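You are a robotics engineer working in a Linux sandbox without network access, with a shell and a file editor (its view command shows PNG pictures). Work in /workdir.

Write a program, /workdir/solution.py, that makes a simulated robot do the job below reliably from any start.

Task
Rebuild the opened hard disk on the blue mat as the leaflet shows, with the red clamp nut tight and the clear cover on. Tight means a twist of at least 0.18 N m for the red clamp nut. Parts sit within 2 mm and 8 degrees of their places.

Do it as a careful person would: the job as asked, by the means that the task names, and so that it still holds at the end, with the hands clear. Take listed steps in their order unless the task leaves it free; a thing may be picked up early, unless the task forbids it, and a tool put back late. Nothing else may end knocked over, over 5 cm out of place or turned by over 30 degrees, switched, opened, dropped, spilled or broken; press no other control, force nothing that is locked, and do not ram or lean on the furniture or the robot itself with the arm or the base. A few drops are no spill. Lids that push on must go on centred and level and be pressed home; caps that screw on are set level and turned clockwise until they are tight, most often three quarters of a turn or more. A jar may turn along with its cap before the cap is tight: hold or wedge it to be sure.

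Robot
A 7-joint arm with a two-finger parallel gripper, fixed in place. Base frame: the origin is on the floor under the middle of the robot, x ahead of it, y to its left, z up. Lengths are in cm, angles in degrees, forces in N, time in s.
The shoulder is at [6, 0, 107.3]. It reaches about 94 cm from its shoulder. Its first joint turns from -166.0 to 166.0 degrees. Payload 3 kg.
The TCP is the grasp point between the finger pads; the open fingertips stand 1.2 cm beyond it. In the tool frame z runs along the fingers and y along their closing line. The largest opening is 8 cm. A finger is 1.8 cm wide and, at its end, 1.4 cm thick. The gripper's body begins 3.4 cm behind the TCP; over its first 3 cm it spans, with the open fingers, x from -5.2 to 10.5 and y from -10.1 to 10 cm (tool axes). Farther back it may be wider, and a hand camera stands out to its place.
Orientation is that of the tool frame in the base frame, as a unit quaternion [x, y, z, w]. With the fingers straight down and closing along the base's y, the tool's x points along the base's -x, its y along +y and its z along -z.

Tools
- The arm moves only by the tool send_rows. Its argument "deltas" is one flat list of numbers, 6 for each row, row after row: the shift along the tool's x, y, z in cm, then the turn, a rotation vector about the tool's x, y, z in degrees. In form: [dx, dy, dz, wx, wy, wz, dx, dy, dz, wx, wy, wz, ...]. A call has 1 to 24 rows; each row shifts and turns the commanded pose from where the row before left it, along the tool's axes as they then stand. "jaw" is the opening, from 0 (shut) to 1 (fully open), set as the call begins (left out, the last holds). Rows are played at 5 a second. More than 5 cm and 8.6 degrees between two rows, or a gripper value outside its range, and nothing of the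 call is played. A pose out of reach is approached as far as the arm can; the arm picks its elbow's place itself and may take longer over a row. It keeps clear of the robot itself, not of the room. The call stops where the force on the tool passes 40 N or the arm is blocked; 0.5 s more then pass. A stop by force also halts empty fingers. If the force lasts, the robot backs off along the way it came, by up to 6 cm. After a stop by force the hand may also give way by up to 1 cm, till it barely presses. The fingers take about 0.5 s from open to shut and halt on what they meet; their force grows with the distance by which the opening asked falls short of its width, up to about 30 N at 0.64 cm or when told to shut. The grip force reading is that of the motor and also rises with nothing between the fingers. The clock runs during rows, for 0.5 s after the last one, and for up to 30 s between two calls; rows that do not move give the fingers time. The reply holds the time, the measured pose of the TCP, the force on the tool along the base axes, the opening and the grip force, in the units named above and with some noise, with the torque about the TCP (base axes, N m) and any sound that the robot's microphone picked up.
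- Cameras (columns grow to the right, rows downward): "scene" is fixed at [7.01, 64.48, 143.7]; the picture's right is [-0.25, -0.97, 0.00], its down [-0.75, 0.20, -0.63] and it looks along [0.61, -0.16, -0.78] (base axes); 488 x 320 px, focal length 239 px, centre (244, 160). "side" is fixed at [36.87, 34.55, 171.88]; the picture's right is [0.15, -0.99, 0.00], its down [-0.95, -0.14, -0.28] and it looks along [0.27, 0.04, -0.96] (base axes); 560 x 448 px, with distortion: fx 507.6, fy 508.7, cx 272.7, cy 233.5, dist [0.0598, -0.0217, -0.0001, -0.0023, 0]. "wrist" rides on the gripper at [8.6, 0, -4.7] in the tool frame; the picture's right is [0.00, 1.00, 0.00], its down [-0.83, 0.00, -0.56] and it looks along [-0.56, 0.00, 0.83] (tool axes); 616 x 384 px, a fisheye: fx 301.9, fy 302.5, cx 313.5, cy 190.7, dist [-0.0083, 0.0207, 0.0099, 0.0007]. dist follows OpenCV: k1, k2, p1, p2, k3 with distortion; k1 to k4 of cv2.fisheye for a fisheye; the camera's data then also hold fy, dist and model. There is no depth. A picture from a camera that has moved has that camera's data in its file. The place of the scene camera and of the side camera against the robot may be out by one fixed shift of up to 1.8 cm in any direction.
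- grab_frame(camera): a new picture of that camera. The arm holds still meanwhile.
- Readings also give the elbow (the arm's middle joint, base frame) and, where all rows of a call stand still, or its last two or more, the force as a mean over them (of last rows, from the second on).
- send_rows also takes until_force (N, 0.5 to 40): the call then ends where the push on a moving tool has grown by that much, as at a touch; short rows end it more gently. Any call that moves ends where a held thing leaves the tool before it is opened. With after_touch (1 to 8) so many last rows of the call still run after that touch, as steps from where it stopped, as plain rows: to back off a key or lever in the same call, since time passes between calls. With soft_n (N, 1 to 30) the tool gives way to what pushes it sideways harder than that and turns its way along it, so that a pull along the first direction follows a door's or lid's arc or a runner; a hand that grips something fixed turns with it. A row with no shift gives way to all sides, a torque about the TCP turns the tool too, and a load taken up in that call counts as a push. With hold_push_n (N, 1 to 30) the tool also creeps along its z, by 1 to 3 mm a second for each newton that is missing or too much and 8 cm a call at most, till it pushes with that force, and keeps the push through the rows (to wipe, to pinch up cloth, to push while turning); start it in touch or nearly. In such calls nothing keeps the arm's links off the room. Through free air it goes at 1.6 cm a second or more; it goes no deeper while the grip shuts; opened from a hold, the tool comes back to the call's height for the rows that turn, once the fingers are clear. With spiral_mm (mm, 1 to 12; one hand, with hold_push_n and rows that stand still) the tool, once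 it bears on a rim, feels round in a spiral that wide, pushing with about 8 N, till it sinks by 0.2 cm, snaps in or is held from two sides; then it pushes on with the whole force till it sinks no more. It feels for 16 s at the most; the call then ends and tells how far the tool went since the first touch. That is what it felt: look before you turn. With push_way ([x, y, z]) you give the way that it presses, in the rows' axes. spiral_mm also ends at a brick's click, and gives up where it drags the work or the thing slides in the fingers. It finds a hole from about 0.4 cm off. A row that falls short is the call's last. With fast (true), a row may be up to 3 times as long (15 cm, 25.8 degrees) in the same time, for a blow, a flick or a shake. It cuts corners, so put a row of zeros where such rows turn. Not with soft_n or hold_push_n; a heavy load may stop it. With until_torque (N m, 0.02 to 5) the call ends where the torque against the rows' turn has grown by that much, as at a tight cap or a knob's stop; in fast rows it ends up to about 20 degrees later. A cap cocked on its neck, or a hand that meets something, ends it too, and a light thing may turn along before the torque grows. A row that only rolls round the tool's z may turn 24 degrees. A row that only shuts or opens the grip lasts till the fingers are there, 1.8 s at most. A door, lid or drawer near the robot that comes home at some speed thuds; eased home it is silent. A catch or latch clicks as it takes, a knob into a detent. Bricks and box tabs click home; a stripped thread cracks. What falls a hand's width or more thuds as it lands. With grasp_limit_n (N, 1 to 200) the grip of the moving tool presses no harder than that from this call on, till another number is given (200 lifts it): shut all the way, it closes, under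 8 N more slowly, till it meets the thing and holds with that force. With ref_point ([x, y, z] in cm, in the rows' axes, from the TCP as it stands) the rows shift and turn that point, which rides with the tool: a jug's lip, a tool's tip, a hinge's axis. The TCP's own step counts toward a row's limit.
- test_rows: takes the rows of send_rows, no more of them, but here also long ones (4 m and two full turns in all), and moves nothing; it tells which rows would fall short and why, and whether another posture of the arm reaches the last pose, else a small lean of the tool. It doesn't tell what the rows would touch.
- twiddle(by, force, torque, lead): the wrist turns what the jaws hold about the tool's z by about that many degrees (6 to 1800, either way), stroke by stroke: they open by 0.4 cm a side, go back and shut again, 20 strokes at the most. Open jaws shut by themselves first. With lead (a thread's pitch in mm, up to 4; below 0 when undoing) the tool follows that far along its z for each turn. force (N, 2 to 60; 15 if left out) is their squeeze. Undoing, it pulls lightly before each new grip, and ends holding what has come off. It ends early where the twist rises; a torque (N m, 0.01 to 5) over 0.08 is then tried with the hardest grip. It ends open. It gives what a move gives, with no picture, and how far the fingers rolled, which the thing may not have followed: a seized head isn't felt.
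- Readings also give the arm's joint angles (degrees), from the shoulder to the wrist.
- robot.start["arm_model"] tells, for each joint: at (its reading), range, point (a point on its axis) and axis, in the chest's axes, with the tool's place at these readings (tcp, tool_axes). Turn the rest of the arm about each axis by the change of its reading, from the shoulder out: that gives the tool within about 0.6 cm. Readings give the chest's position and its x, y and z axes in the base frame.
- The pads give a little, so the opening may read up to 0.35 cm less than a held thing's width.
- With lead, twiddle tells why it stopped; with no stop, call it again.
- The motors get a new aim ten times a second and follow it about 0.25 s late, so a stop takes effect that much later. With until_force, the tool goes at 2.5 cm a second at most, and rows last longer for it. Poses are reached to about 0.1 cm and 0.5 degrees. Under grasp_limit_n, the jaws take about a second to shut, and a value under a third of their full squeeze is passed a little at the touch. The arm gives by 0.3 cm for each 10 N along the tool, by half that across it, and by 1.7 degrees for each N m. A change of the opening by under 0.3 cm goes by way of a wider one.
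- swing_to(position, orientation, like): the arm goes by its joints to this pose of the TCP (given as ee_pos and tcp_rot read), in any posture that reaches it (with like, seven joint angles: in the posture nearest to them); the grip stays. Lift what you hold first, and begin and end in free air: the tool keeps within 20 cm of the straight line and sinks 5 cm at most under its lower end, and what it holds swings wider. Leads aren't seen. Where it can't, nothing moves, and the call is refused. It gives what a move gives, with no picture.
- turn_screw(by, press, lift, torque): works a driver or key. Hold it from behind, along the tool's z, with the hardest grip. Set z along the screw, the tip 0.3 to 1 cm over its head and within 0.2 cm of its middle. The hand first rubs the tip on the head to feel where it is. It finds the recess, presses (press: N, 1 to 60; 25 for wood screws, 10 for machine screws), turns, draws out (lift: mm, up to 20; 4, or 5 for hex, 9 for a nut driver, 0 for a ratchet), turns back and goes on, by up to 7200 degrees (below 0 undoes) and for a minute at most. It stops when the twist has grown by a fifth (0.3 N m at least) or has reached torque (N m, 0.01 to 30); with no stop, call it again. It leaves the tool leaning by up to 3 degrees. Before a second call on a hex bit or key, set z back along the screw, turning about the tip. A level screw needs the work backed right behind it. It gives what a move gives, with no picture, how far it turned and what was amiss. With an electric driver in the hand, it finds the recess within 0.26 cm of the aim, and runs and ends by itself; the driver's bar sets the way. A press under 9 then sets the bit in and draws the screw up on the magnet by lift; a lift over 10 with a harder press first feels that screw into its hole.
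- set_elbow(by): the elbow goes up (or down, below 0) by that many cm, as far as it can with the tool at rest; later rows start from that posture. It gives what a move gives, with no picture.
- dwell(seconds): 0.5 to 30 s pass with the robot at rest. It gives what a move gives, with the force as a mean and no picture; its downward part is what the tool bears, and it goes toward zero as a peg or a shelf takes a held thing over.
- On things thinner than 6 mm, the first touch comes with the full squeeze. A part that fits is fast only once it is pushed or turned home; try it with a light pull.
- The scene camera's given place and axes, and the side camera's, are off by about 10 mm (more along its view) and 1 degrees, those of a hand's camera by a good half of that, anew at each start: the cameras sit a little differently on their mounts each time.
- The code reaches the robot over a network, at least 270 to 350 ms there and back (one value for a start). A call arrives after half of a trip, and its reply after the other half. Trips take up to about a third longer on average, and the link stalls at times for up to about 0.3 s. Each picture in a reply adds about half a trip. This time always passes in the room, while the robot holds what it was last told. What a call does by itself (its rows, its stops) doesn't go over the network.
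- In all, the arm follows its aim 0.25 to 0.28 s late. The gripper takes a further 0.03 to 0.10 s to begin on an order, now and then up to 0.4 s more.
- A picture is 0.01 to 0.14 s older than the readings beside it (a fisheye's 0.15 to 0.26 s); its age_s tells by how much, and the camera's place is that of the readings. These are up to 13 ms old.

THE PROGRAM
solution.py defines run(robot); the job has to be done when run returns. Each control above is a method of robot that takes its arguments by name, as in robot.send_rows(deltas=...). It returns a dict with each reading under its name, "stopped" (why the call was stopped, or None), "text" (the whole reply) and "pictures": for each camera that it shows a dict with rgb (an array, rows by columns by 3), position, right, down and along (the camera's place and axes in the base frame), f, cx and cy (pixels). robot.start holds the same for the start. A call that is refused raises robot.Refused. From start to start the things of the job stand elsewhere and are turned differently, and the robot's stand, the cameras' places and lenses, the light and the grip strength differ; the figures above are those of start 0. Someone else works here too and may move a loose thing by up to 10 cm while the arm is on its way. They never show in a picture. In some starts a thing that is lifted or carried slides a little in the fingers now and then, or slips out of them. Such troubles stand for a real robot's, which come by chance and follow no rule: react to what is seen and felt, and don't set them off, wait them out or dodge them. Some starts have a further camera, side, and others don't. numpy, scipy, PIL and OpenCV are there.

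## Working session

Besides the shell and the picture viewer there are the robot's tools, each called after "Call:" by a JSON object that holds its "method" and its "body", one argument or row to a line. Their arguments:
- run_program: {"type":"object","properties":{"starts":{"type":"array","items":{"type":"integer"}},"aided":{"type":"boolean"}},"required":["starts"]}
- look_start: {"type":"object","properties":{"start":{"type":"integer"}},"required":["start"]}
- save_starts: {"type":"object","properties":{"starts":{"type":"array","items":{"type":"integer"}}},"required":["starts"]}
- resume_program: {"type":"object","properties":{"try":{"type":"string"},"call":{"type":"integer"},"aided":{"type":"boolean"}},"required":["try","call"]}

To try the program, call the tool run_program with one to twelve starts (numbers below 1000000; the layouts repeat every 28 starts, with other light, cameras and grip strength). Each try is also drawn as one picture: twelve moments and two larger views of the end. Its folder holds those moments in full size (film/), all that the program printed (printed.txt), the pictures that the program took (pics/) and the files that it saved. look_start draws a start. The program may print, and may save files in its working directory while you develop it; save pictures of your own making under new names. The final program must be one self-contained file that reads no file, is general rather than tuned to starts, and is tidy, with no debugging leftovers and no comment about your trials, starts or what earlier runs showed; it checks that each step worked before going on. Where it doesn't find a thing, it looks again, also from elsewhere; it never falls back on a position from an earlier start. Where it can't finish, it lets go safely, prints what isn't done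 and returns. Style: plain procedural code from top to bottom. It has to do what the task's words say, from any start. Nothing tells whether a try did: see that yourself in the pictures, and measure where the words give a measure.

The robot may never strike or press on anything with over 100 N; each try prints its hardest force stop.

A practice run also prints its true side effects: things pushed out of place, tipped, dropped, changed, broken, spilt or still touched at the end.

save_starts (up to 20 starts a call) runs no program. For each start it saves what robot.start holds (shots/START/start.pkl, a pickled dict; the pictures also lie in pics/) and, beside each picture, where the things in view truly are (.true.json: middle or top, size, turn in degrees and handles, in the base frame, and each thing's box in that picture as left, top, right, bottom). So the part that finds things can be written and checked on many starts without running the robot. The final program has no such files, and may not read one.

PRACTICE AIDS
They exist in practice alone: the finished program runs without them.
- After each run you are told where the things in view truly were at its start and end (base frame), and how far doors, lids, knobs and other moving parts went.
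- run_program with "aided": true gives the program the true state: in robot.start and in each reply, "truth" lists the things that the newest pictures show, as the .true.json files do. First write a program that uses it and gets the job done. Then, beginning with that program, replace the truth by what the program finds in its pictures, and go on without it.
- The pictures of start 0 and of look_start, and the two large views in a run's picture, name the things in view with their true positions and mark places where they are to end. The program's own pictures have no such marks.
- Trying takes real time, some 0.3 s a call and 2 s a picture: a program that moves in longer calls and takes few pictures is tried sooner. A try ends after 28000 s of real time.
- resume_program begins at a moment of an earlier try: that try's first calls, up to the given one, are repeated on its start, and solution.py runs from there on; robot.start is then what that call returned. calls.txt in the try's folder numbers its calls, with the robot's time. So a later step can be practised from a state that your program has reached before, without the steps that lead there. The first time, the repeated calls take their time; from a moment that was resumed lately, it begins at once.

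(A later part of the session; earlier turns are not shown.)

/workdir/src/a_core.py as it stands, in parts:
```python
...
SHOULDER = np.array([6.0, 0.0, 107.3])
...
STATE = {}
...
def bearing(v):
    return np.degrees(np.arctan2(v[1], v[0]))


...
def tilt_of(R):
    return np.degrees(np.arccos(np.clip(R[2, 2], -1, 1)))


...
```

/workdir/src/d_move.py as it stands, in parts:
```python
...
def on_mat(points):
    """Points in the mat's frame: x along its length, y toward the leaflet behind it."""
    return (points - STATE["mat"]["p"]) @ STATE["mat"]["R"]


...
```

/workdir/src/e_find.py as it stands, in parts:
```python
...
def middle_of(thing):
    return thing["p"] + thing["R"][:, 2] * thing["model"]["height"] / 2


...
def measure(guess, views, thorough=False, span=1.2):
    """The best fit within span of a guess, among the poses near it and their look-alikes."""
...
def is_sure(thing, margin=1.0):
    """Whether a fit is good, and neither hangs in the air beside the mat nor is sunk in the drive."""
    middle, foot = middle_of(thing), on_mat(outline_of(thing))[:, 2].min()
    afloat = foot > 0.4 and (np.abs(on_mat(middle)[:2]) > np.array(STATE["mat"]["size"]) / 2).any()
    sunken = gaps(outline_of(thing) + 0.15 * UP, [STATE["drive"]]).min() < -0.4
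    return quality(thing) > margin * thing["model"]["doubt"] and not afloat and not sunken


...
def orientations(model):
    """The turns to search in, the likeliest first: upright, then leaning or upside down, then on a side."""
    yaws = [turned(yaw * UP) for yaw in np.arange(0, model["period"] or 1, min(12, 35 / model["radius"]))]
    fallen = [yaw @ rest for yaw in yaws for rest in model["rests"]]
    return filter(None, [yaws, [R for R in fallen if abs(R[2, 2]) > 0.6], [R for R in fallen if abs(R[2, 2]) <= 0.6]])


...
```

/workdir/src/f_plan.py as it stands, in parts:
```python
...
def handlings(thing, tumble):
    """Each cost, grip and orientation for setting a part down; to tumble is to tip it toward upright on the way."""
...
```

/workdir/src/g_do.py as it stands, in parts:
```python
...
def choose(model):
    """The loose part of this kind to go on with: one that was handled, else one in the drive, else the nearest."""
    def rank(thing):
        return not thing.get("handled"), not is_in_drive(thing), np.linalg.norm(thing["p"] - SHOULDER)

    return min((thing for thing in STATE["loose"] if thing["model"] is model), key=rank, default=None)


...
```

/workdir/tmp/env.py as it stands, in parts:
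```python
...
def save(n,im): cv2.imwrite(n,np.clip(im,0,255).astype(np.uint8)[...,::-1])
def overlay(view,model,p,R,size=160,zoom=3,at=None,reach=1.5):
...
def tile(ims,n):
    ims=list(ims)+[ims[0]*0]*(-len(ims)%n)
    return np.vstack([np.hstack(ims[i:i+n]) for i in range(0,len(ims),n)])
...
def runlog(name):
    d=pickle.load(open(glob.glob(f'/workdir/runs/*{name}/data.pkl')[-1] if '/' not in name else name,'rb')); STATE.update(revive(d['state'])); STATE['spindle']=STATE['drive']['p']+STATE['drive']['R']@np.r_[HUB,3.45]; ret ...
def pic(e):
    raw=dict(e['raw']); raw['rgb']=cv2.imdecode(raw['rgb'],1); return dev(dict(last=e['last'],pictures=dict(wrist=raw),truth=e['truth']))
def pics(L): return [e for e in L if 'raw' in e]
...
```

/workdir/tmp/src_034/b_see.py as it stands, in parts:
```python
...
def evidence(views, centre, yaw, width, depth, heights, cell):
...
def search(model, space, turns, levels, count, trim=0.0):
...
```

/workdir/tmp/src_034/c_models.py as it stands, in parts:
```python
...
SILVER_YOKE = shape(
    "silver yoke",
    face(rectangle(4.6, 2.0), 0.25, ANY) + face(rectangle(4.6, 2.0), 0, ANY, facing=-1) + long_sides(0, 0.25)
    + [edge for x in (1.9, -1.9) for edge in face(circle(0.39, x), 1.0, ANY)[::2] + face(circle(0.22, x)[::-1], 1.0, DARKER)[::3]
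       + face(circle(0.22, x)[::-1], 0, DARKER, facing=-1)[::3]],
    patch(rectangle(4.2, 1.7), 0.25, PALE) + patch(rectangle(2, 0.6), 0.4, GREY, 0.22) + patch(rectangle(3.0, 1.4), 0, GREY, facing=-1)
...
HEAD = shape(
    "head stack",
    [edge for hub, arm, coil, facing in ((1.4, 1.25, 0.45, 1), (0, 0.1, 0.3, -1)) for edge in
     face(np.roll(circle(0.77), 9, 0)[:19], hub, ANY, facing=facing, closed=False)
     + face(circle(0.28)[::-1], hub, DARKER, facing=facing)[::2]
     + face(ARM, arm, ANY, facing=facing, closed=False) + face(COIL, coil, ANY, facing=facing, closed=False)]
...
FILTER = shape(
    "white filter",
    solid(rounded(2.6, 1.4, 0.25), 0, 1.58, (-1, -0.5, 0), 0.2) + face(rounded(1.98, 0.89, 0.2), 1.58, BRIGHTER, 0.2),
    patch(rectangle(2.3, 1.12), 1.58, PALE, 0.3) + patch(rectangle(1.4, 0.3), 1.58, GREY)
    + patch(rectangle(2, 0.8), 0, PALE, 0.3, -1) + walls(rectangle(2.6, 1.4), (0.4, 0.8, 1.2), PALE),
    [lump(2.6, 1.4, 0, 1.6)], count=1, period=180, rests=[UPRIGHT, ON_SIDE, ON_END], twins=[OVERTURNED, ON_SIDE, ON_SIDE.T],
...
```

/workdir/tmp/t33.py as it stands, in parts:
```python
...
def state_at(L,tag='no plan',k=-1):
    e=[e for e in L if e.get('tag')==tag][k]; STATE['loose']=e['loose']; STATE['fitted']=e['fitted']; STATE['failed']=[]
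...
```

View /workdir/tmp/a.png

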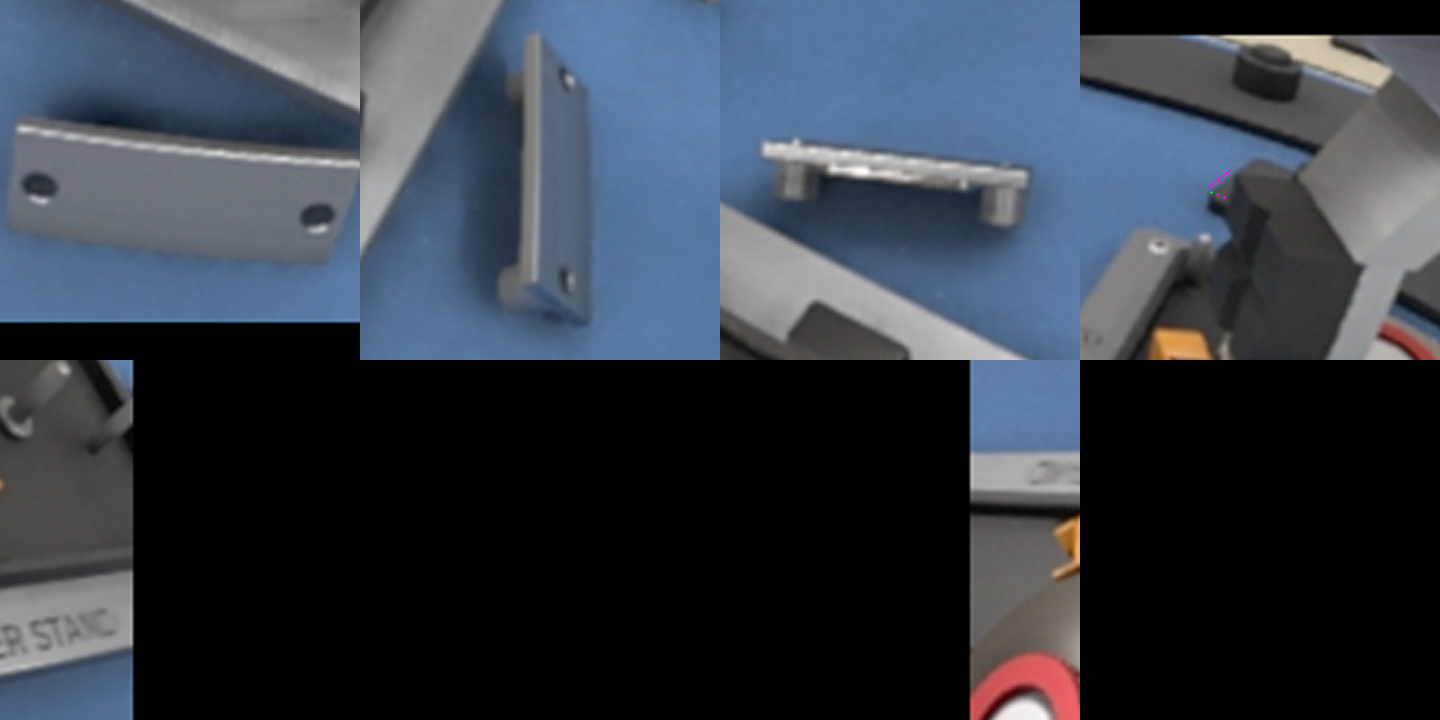

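```bash
cd /workdir; cat > tmp/t69.py <<'E'
exec(open('/workdir/tmp/t33.py').read().split("if __name__")[0])
L=runlog('035_start280'); P=pics(L); mat=STATE['mat']
e=[e for e in L if e.get('tag')=='searched' and e['step']=='silver yoke'][0]; STATE['fitted']=e['fitted']
V=[pic(p) for p in P[163:172]]; tc=np.array([68.0,35.7,75.8])
for region in ((mat["p"], mat["yaw"], 72, 46),(np.array([63.98,35.95,76]),mat['yaw'],26,26)):
  space = evidence(V, *region, mat["p"][2] + np.arange(-0.3, 4.7, 0.3), 0.2)
  for turns in orientations(SILVER_YOKE):
    G=search(SILVER_YOKE, space, turns, mat["p"][2] + np.array([-0.1, 3.7]), 9); print(len(turns))
    for g in G:
        m=measure(g,V); print('  ',middle_of(g),'%.0f %.2f'%(tilt_of(g['R']),g['score']),'->',middle_of(m),'%.0f %.2f*%.2f %.0f'%(tilt_of(m['R']),m['support'],m['colour'],m['surplus']),is_sure(m),'***' if np.linalg.norm(middle_of(m)-tc)<1.5 else '')
ims=[overlay(v,None,tc,None,size=100) for v in V]
fp=[e for e in L if e.get('tag')=='inspected' and e['step']=='silver yoke'][2]['items'][0]
ims+=[overlay(pic(P[k]),SILVER_YOKE,fp['p'],fp['R'],size=100) for k in (172,173,174)]
save('tmp/a.png',tile(ims,4))
E
python3 tmp/t69.py
```

```text
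15
   [63.78 36.13 76.19] 0 0.24 -> [63.98 35.93 76.11] 0 0.46*0.82 50 False 
   [70.14 42.21 75.89] 0 0.19 -> [70.18 42.11 75.56] 180 0.53*0.99 80 False 
   [23.05 52.25 78.29] 0 0.18 -> [23.83 51.57 79.31] 180 0.44*1.00 5 False 
   [58.68 53.66 76.19] 0 0.18 -> [58.44 53.81 75.59] 180 0.52*0.96 80 False 
   [37.61 67.38 77.39] 0 0.17 -> [37.97 66.01 78.87] 180 0.38*0.94 -3 False 
   [34.78 63.7  78.89] 0 0.16 -> [35.26 63.09 79.28] 180 0.37*1.00 -3 False 
   [64.34 67.24 79.19] 0 0.15 -> [64.84 68.19 78.73] 24 0.44*0.87 7 False 
   [57.98 48.71 78.59] 0 0.14 -> [57.93 48.56 78.28] 0 0.34*0.60 -38 False 
   [53.17 32.02 76.19] 0 0.14 -> [53.34 32.11 75.59] 180 0.35*0.62 -18 False 
450
   [63.78 36.13 75.7 ] 158 0.41 -> [63.99 35.93 75.58] 180 0.51*1.00 71 False 
   [66.75 44.19 76.3 ] 151 0.38 -> [67.35 44.56 76.44] 34 0.35*0.50 -35 False 
   [47.79 52.39 75.59] 180 0.37 -> [47.77 52.57 75.32] 180 0.54*1.00 51 True 
   [55.43 45.32 76.27] 162 0.36 -> [55.56 45.6  76.65] 156 0.38*0.98 -7 False 
   [58.68 53.66 75.59] 180 0.34 -> [58.44 53.81 75.59] 180 0.52*0.96 80 False 
   [37.19 66.11 79.  ] 158 0.33 -> [37.13 66.29 80.45] 180 0.28*0.87 -18 False 
   [54.72 48.29 76.3 ] 151 0.33 -> [54.93 48.39 76.51] 139 0.41*1.00 4 False 
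   [57.98 48.43 77.8 ] 151 0.32 -> [57.63 48.73 78.24] 42 0.38*0.70 -9 False 
   [70.   42.07 75.59] 180 0.32 -> [70.18 42.11 75.56] 180 0.53*0.99 77 False 
270
   [25.31 49.99 78.36] 69 0.51 -> [26.09 50.2  79.73] 90 0.30*1.00 -8 False 
   [36.34 68.65 78.36] 69 0.48 -> [36.97 68.01 78.62] 90 0.25*0.09 -46 False 
   [68.16  3.74 78.36] 69 0.47 -> [69.23  4.64 78.82] 90 0.31*0.45 -1 False 
   [67.59  7.7  78.36] 69 0.46 -> [67.28  7.8  78.77] 90 0.20*0.23 -34 False 
   [35.63 63.14 78.36] 69 0.45 -> [36.03 63.24 79.07] 53 0.29*0.79 -13 False 
   [39.31 66.53 78.36] 69 0.45 -> [38.42 65.89 78.19] 90 0.53*0.48 31 False 
   [97.43 30.75 77.86] 111 0.42 -> [97.77 31.12 77.92] 118 0.42*0.81 5 False 
   [41.71 73.18 77.46] 69 0.41 -> [41.63 73.07 78.24] 109 0.25*0.51 -24 False 
   [23.47 51.82 77.76] 69 0.41 -> [24.94 51.26 77.96] 90 0.36*1.00 -4 False 
15
   [63.84 36.09 76.19] 0 0.23 -> [63.99 35.93 75.58] 180 0.51*1.00 71 False 
   [70.06 42.03 76.19] 0 0.19 -> [70.17 42.11 75.56] 180 0.53*0.99 78 False 
   [53.09 32.13 76.19] 0 0.14 -> [53.21 32.13 75.59] 180 0.32*0.60 -30 False 
   [74.02 39.2  76.79] 0 0.13 -> [73.96 38.99 76.28] 158 0.45*0.74 21 False 
   [60.3  45.28 77.09] 0 0.13 -> [60.26 44.99 77.4 ] 0 0.36*0.64 -31 False 
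   [67.94 45.28 75.89] 0 0.09 -> [67.34 44.14 75.65] 180 0.39*1.00 -5 False 
   [58.46 40.33 75.89] 0 0.08 -> [57.43 40.8  76.22] 0 0.39*0.67 -9 False 
   [56.77 31.57 76.19] 0 0.08 -> [56.72 32.   75.92] 158 0.32*0.47 -36 False 
   [55.35 43.45 77.39] 0 0.08 -> [54.57 44.11 77.19] 180 0.32*0.89 -36 False 
450
   [63.84 36.09 75.7 ] 158 0.39 -> [63.99 35.93 75.58] 180 0.50*1.00 67 False 
   [66.67 44.01 75.59] 180 0.38 -> [67.03 43.76 76.04] 180 0.51*1.00 65 False 
   [70.06 42.03 75.59] 180 0.33 -> [70.17 42.11 75.56] 180 0.53*0.99 78 False 
   [65.11 27.18 75.59] 180 0.30 -> [65.3  27.28 75.33] 180 0.38*1.00 -7 False 
   [62.99 44.58 76.57] 162 0.28 -> [61.58 45.87 77.4 ] 0 0.33*0.64 -53 False 
   [60.87 23.22 75.59] 180 0.27 -> [59.45 21.97 75.29] 0 0.12*0.09 -130 False 
   [67.52 41.47 76.6 ] 151 0.27 -> [68.49 41.15 76.45] 90 0.24*0.17 -83 False 
   [73.88 39.34 76.57] 162 0.26 -> [73.89 39.37 76.41] 151 0.44*0.86 11 False 
   [61.72 48.68 77.2 ] 151 0.26 -> [62.1  48.87 77.38] 44 0.30*0.67 -24 False 
270
   [53.09 31.57 76.2 ] 67 0.30 -> [53.1  32.67 75.53] 122 0.46*0.51 19 False 
   [58.61 47.83 77.65] 90 0.27 -> [57.63 48.06 77.12] 90 0.35*0.47 -23 False 
   [74.16 39.06 76.2 ] 68 0.27 -> [73.87 38.89 75.79] 131 0.52*0.72 31 False 
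   [69.21 41.75 76.2 ] 68 0.23 -> [68.77 40.9  76.09] 90 0.35*0.20 -18 False 
   [58.04 39.91 76.75] 90 0.21 -> [56.9  39.49 77.29] 90 0.53*0.36 58 False 
   [67.94 38.21 76.86] 69 0.20 -> [67.22 39.17 76.4 ] 90 0.35*0.41 -24 False 
   [61.72 34.82 76.2 ] 67 0.20 -> [61.26 36.2  76.14] 90 0.31*0.63 -37 False 
   [54.22 40.62 77.16] 69 0.18 -> [54.51 41.21 77.6 ] 69 0.39*0.22 -5 False 
   [60.44 45.14 76.86] 69 0.18 -> [61.6  45.15 77.5 ] 90 0.34*0.43 -35 False 
```

View /workdir/tmp/a.png

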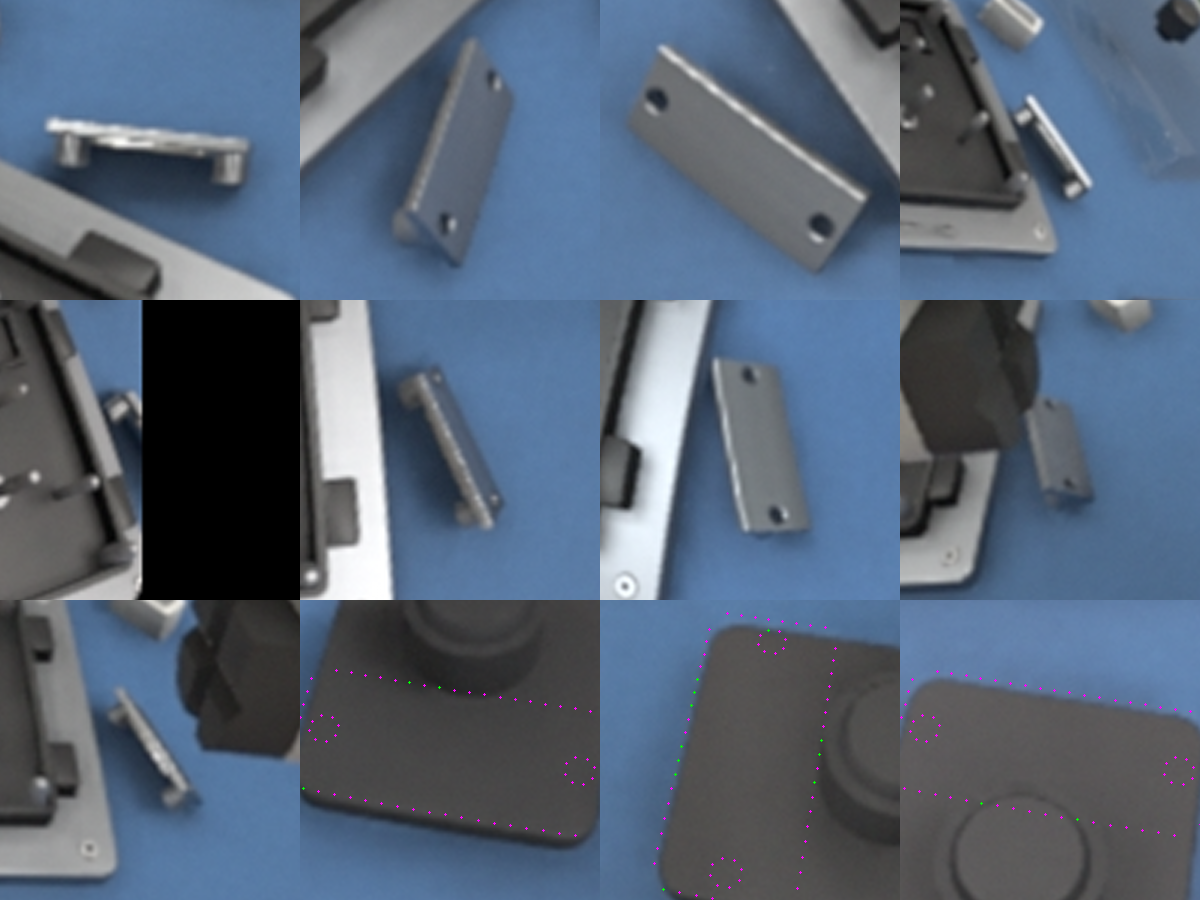

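```bash
cd /workdir; cat > tmp/t70.py <<'E'
exec(open('/workdir/tmp/t33.py').read().split("if __name__")[0])
ims=[]
L=runlog('035_start285'); P=pics(L); state_at(L,'plan',-1); th=choose(FILTER); D=STATE['drive']
print('filter in drive',(middle_of(th)-D['p'])@D['R'],D['R'].T@th['R'])
for k in (174,175,176,181): ims.append(overlay(pic(P[k]),None,middle_of(th),None,size=160,zoom=2))
L=runlog('035_start306'); P=pics(L); state_at(L,'no plan',-1); th=choose(FILTER); D=STATE['drive']
print('far filter',middle_of(th),np.linalg.norm((middle_of(th)-SHOULDER)[:2]),bearing(middle_of(th)-SHOULDER),on_mat(middle_of(th)),th['R'])
for k in (133,134,135,138): ims.append(overlay(pic(P[k]),None,middle_of(th),None,size=160,zoom=2))
L=runlog('035_start287'); P=pics(L); state_at(L,'plan',-1); th=choose(HEAD); print('head',th['R'])
for k in (287,288,289,229): ims.append(overlay(pic(P[k]),None,middle_of(th) if k>230 else [e for e in L if e.get('tag')=='inspected' and e['step']=='head stack'][2]['items'][0]['p'],None,size=160,zoom=2))
print([(round(c,1),g['width'],round(tilt_of(R))) for c,g,R in handlings(th,True)][:20])
save('tmp/a.png',tile(ims,4))
E
python3 tmp/t70.py; grep -h "lowered\|gripped\|hover\|missed\|#" runs/035_start285/log.txt | tail -32 | cut -c1-170
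```

```text
filter in drive [1.34 2.02 1.87] [[-0.68  0.74  0.  ]
 [ 0.74  0.68  0.  ]
 [-0.    0.   -1.  ]]
far filter [77.67 35.31 75.82] 79.89623036702199 26.229233025196447 [ 2.55 13.95  0.73] [[ 0.63 -0.    0.77]
 [ 0.77 -0.   -0.63]
 [ 0.    1.    0.  ]]
head [[ 0.33 -0.05 -0.94]
 [-0.93  0.16 -0.33]
 [ 0.16  0.99  0.01]]
[(np.float64(-16.0), 7.35, 20), (np.float64(-15.7), 7.35, 20), (np.float64(-15.3), 7.35, 20), (np.float64(-15.2), 7.35, 20), (np.float64(-15.0), 7.35, 20), (np.float64(-14.8), 7.35, 26), (np.float64(-14.5), 7.35, 20), (np.float64(-14.5), 7.35, 26), (np.float64(-14.4), 7.35, 26), (np.float64(-14.4), 7.35, 20), (np.float64(-14.4), 7.35, 26), (np.float64(-14.2), 7.35, 26), (np.float64(-14.1), 7.35, 26), (np.float64(-14.0), 7.35, 26), (np.float64(-13.8), 7.35, 26), (np.float64(-13.8), 7.35, 26), (np.float64(-13.8), 7.35, 26), (np.float64(-13.8), 7.35, 26), (np.float64(-13.7), 7.35, 20), (np.float64(-13.6), 7.35, 26)]
1354 #606 p213 white fi: hover q 0.63*1.00 TRUE [0.0 0.0 0.1] z 77.1 tilt 180/180 d [0.01 0.02 -0.00] r [-0 0 0] 
   #607 send_rows stopped in row 3: FORCE at [63.57, 38.36, 79.28] F [0.6, -0.9, 0.7] gap 3.53 
1369 #614 p216 white fi: inspected q 0.87*1.00 TRUE [0.0 0.0 0.1] z 77.1 tilt 180/180 d [-0.00 -0.02 -0.02] r [-0 0 0] 
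1385 #622 p220 white fi: all round q 0.74*1.00 TRUE [0.0 0.0 0.1] z 77.1 tilt 180/180 d [-0.01 -0.01 0.01] r [-0 0 0] 
1385 #622 p220 white fi: plan white MOVE 123.0(2.1 120.8 0.1) w2.6 L0.00 lean 10/10 tilt 179 
1401 #624 p221 white fi: hover q 0.60*1.00 TRUE [0.0 0.0 0.1] z 77.1 tilt 180/180 d [-0.00 0.02 -0.00] r [-0 0 0] 
   #625 send_rows stopped in row 3: FORCE at [63.19, 38.4, 79.37] F [-0.6, 0.5, 1.5] gap 3.15 
1416 #632 p224 white fi: inspected q 0.84*1.00 TRUE [0.0 0.0 0.1] z 77.1 tilt 180/180 d [-0.00 0.00 -0.02] r [-0 0 0] 
1432 #640 p228 white fi: all round q 0.74*1.00 TRUE [0.0 0.0 0.1] z 77.1 tilt 180/180 d [-0.00 0.00 -0.01] r [-0 -0 0] 
1432 #640 p228 white fi: plan white MOVE 124.7(3.3 121.4 0.0) w2.6 L0.00 lean 5/5 tilt 179 
1447 #642 p229 white fi: hover q 0.60*1.00 TRUE [0.0 0.0 0.1] z 77.1 tilt 180/180 d [-0.01 0.00 -0.00] r [0 -0 -0] 
   #643 send_rows stopped in row 3: FORCE at [63.66, 38.34, 79.25] F [0.1, 0.7, 1.1] gap 3.45 
1461 #650 p232 white fi: inspected q 0.81*1.00 TRUE [0.0 0.0 0.1] z 77.1 tilt 180/180 d [0.01 -0.01 0.02] r [0 0 -1] 
1478 #658 p236 white fi: all round q 0.73*1.00 TRUE [0.0 0.0 0.1] z 77.1 tilt 180/180 d [0.01 0.00 0.00] r [-0 0 -0] 
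1478 #658 p236 white fi: plan white MOVE 128.2(2.1 126.0 0.1) w2.6 L0.00 lean 10/10 tilt 179 
1492 #660 p237 white fi: hover q 0.60*1.00 TRUE [0.0 0.0 0.1] z 77.1 tilt 180/180 d [-0.01 -0.00 -0.00] r [-0 -0 -0] 
   #661 send_rows stopped in row 3: FORCE at [63.11, 38.32, 79.36] F [-0.1, 0.2, 0.6] gap 3.1 
1506 #668 p240 white fi: inspected q 0.83*1.00 TRUE [0.0 0.0 0.1] z 77.1 tilt 180/180 d [-0.00 -0.00 -0.03] r [0 -0 -1] 
1523 #676 p244 white fi: all round q 0.73*1.00 TRUE [0.0 0.0 0.1] z 77.1 tilt 180/180 d [-0.01 -0.00 -0.00] r [0 0 -0] 
1523 #676 p244 white fi: plan white MOVE 129.9(3.3 126.6 0.0) w2.6 L0.00 lean 4/5 tilt 179 
1538 #678 p245 white fi: hover q 0.63*1.00 TRUE [0.0 0.0 0.1] z 77.1 tilt 180/180 d [-0.00 0.02 -0.00] r [0 0 0] 
   #679 send_rows stopped in row 3: the force on the tool passed its limit at 40 N (the readings are from after the stop) at [63.67, 38.29, 79.28] F [-0.8, 0.6, -0.1] gap
1552 #686 p248 white fi: inspected q 0.81*1.00 TRUE [0.0 0.0 0.1] z 77.1 tilt 180/180 d [0.01 0.00 -0.00] r [0 0 0] stops so far: 1, the hardest at 40 N
1568 #694 p252 white fi: all round q 0.75*1.00 TRUE [0.0 0.0 0.1] z 77.1 tilt 180/180 d [-0.00 0.00 -0.01] r [0 0 -0] stops so far: 1, the hardest at 40 N
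1568 #694 p252 white fi: plan white MOVE 132.6(3.8 128.7 0.1) w2.6 L0.00 lean 19/20 tilt 179 stops so far: 1, the hardest at 40 N
1583 #696 p253 white fi: hover q 0.58*1.00 TRUE [-0.0 0.0 0.1] z 77.1 tilt 180/180 d [0.03 0.03 -0.00] r [-0 -0 -0] stops so far: 1, the hardest at 40 N
   #697 send_rows stopped in row 3: FORCE at [62.92, 38.33, 79.44] F [-0.9, 0.6, 0.3] gap 3.11 
1598 #704 p256 white fi: inspected q 0.85*1.00 TRUE [0.0 0.0 0.1] z 77.1 tilt 180/180 d [-0.01 -0.01 -0.01] r [-0 -0 -0] stops so far: 1, the hardest at 40 N
1614 #712 p260 white fi: all round q 0.72*1.00 TRUE [0.0 0.0 0.1] z 77.1 tilt 180/180 d [-0.00 -0.01 0.03] r [-0 -0 0] stops so far: 1, the hardest at 40 N
1614 #712 p260 white fi: plan white MOVE 132.8(5.0 127.5 0.4) w2.6 L0.00 lean 15/15 tilt 179 stops so far: 1, the hardest at 40 N
1636 #714 p261 white fi: hover q 0.81*0.98 TRUE [0.1 0.0 0.1] z 77.1 tilt 180/180 d [-0.01 -0.00 -0.00] r [-0 -0 -0] stops so far: 1, the hardest at 40 N
   #715 send_rows stopped in row 3: FORCE at [64.12, 38.31, 79.28] F [-0.4, -0.4, 0.5] gap 3.53 
```

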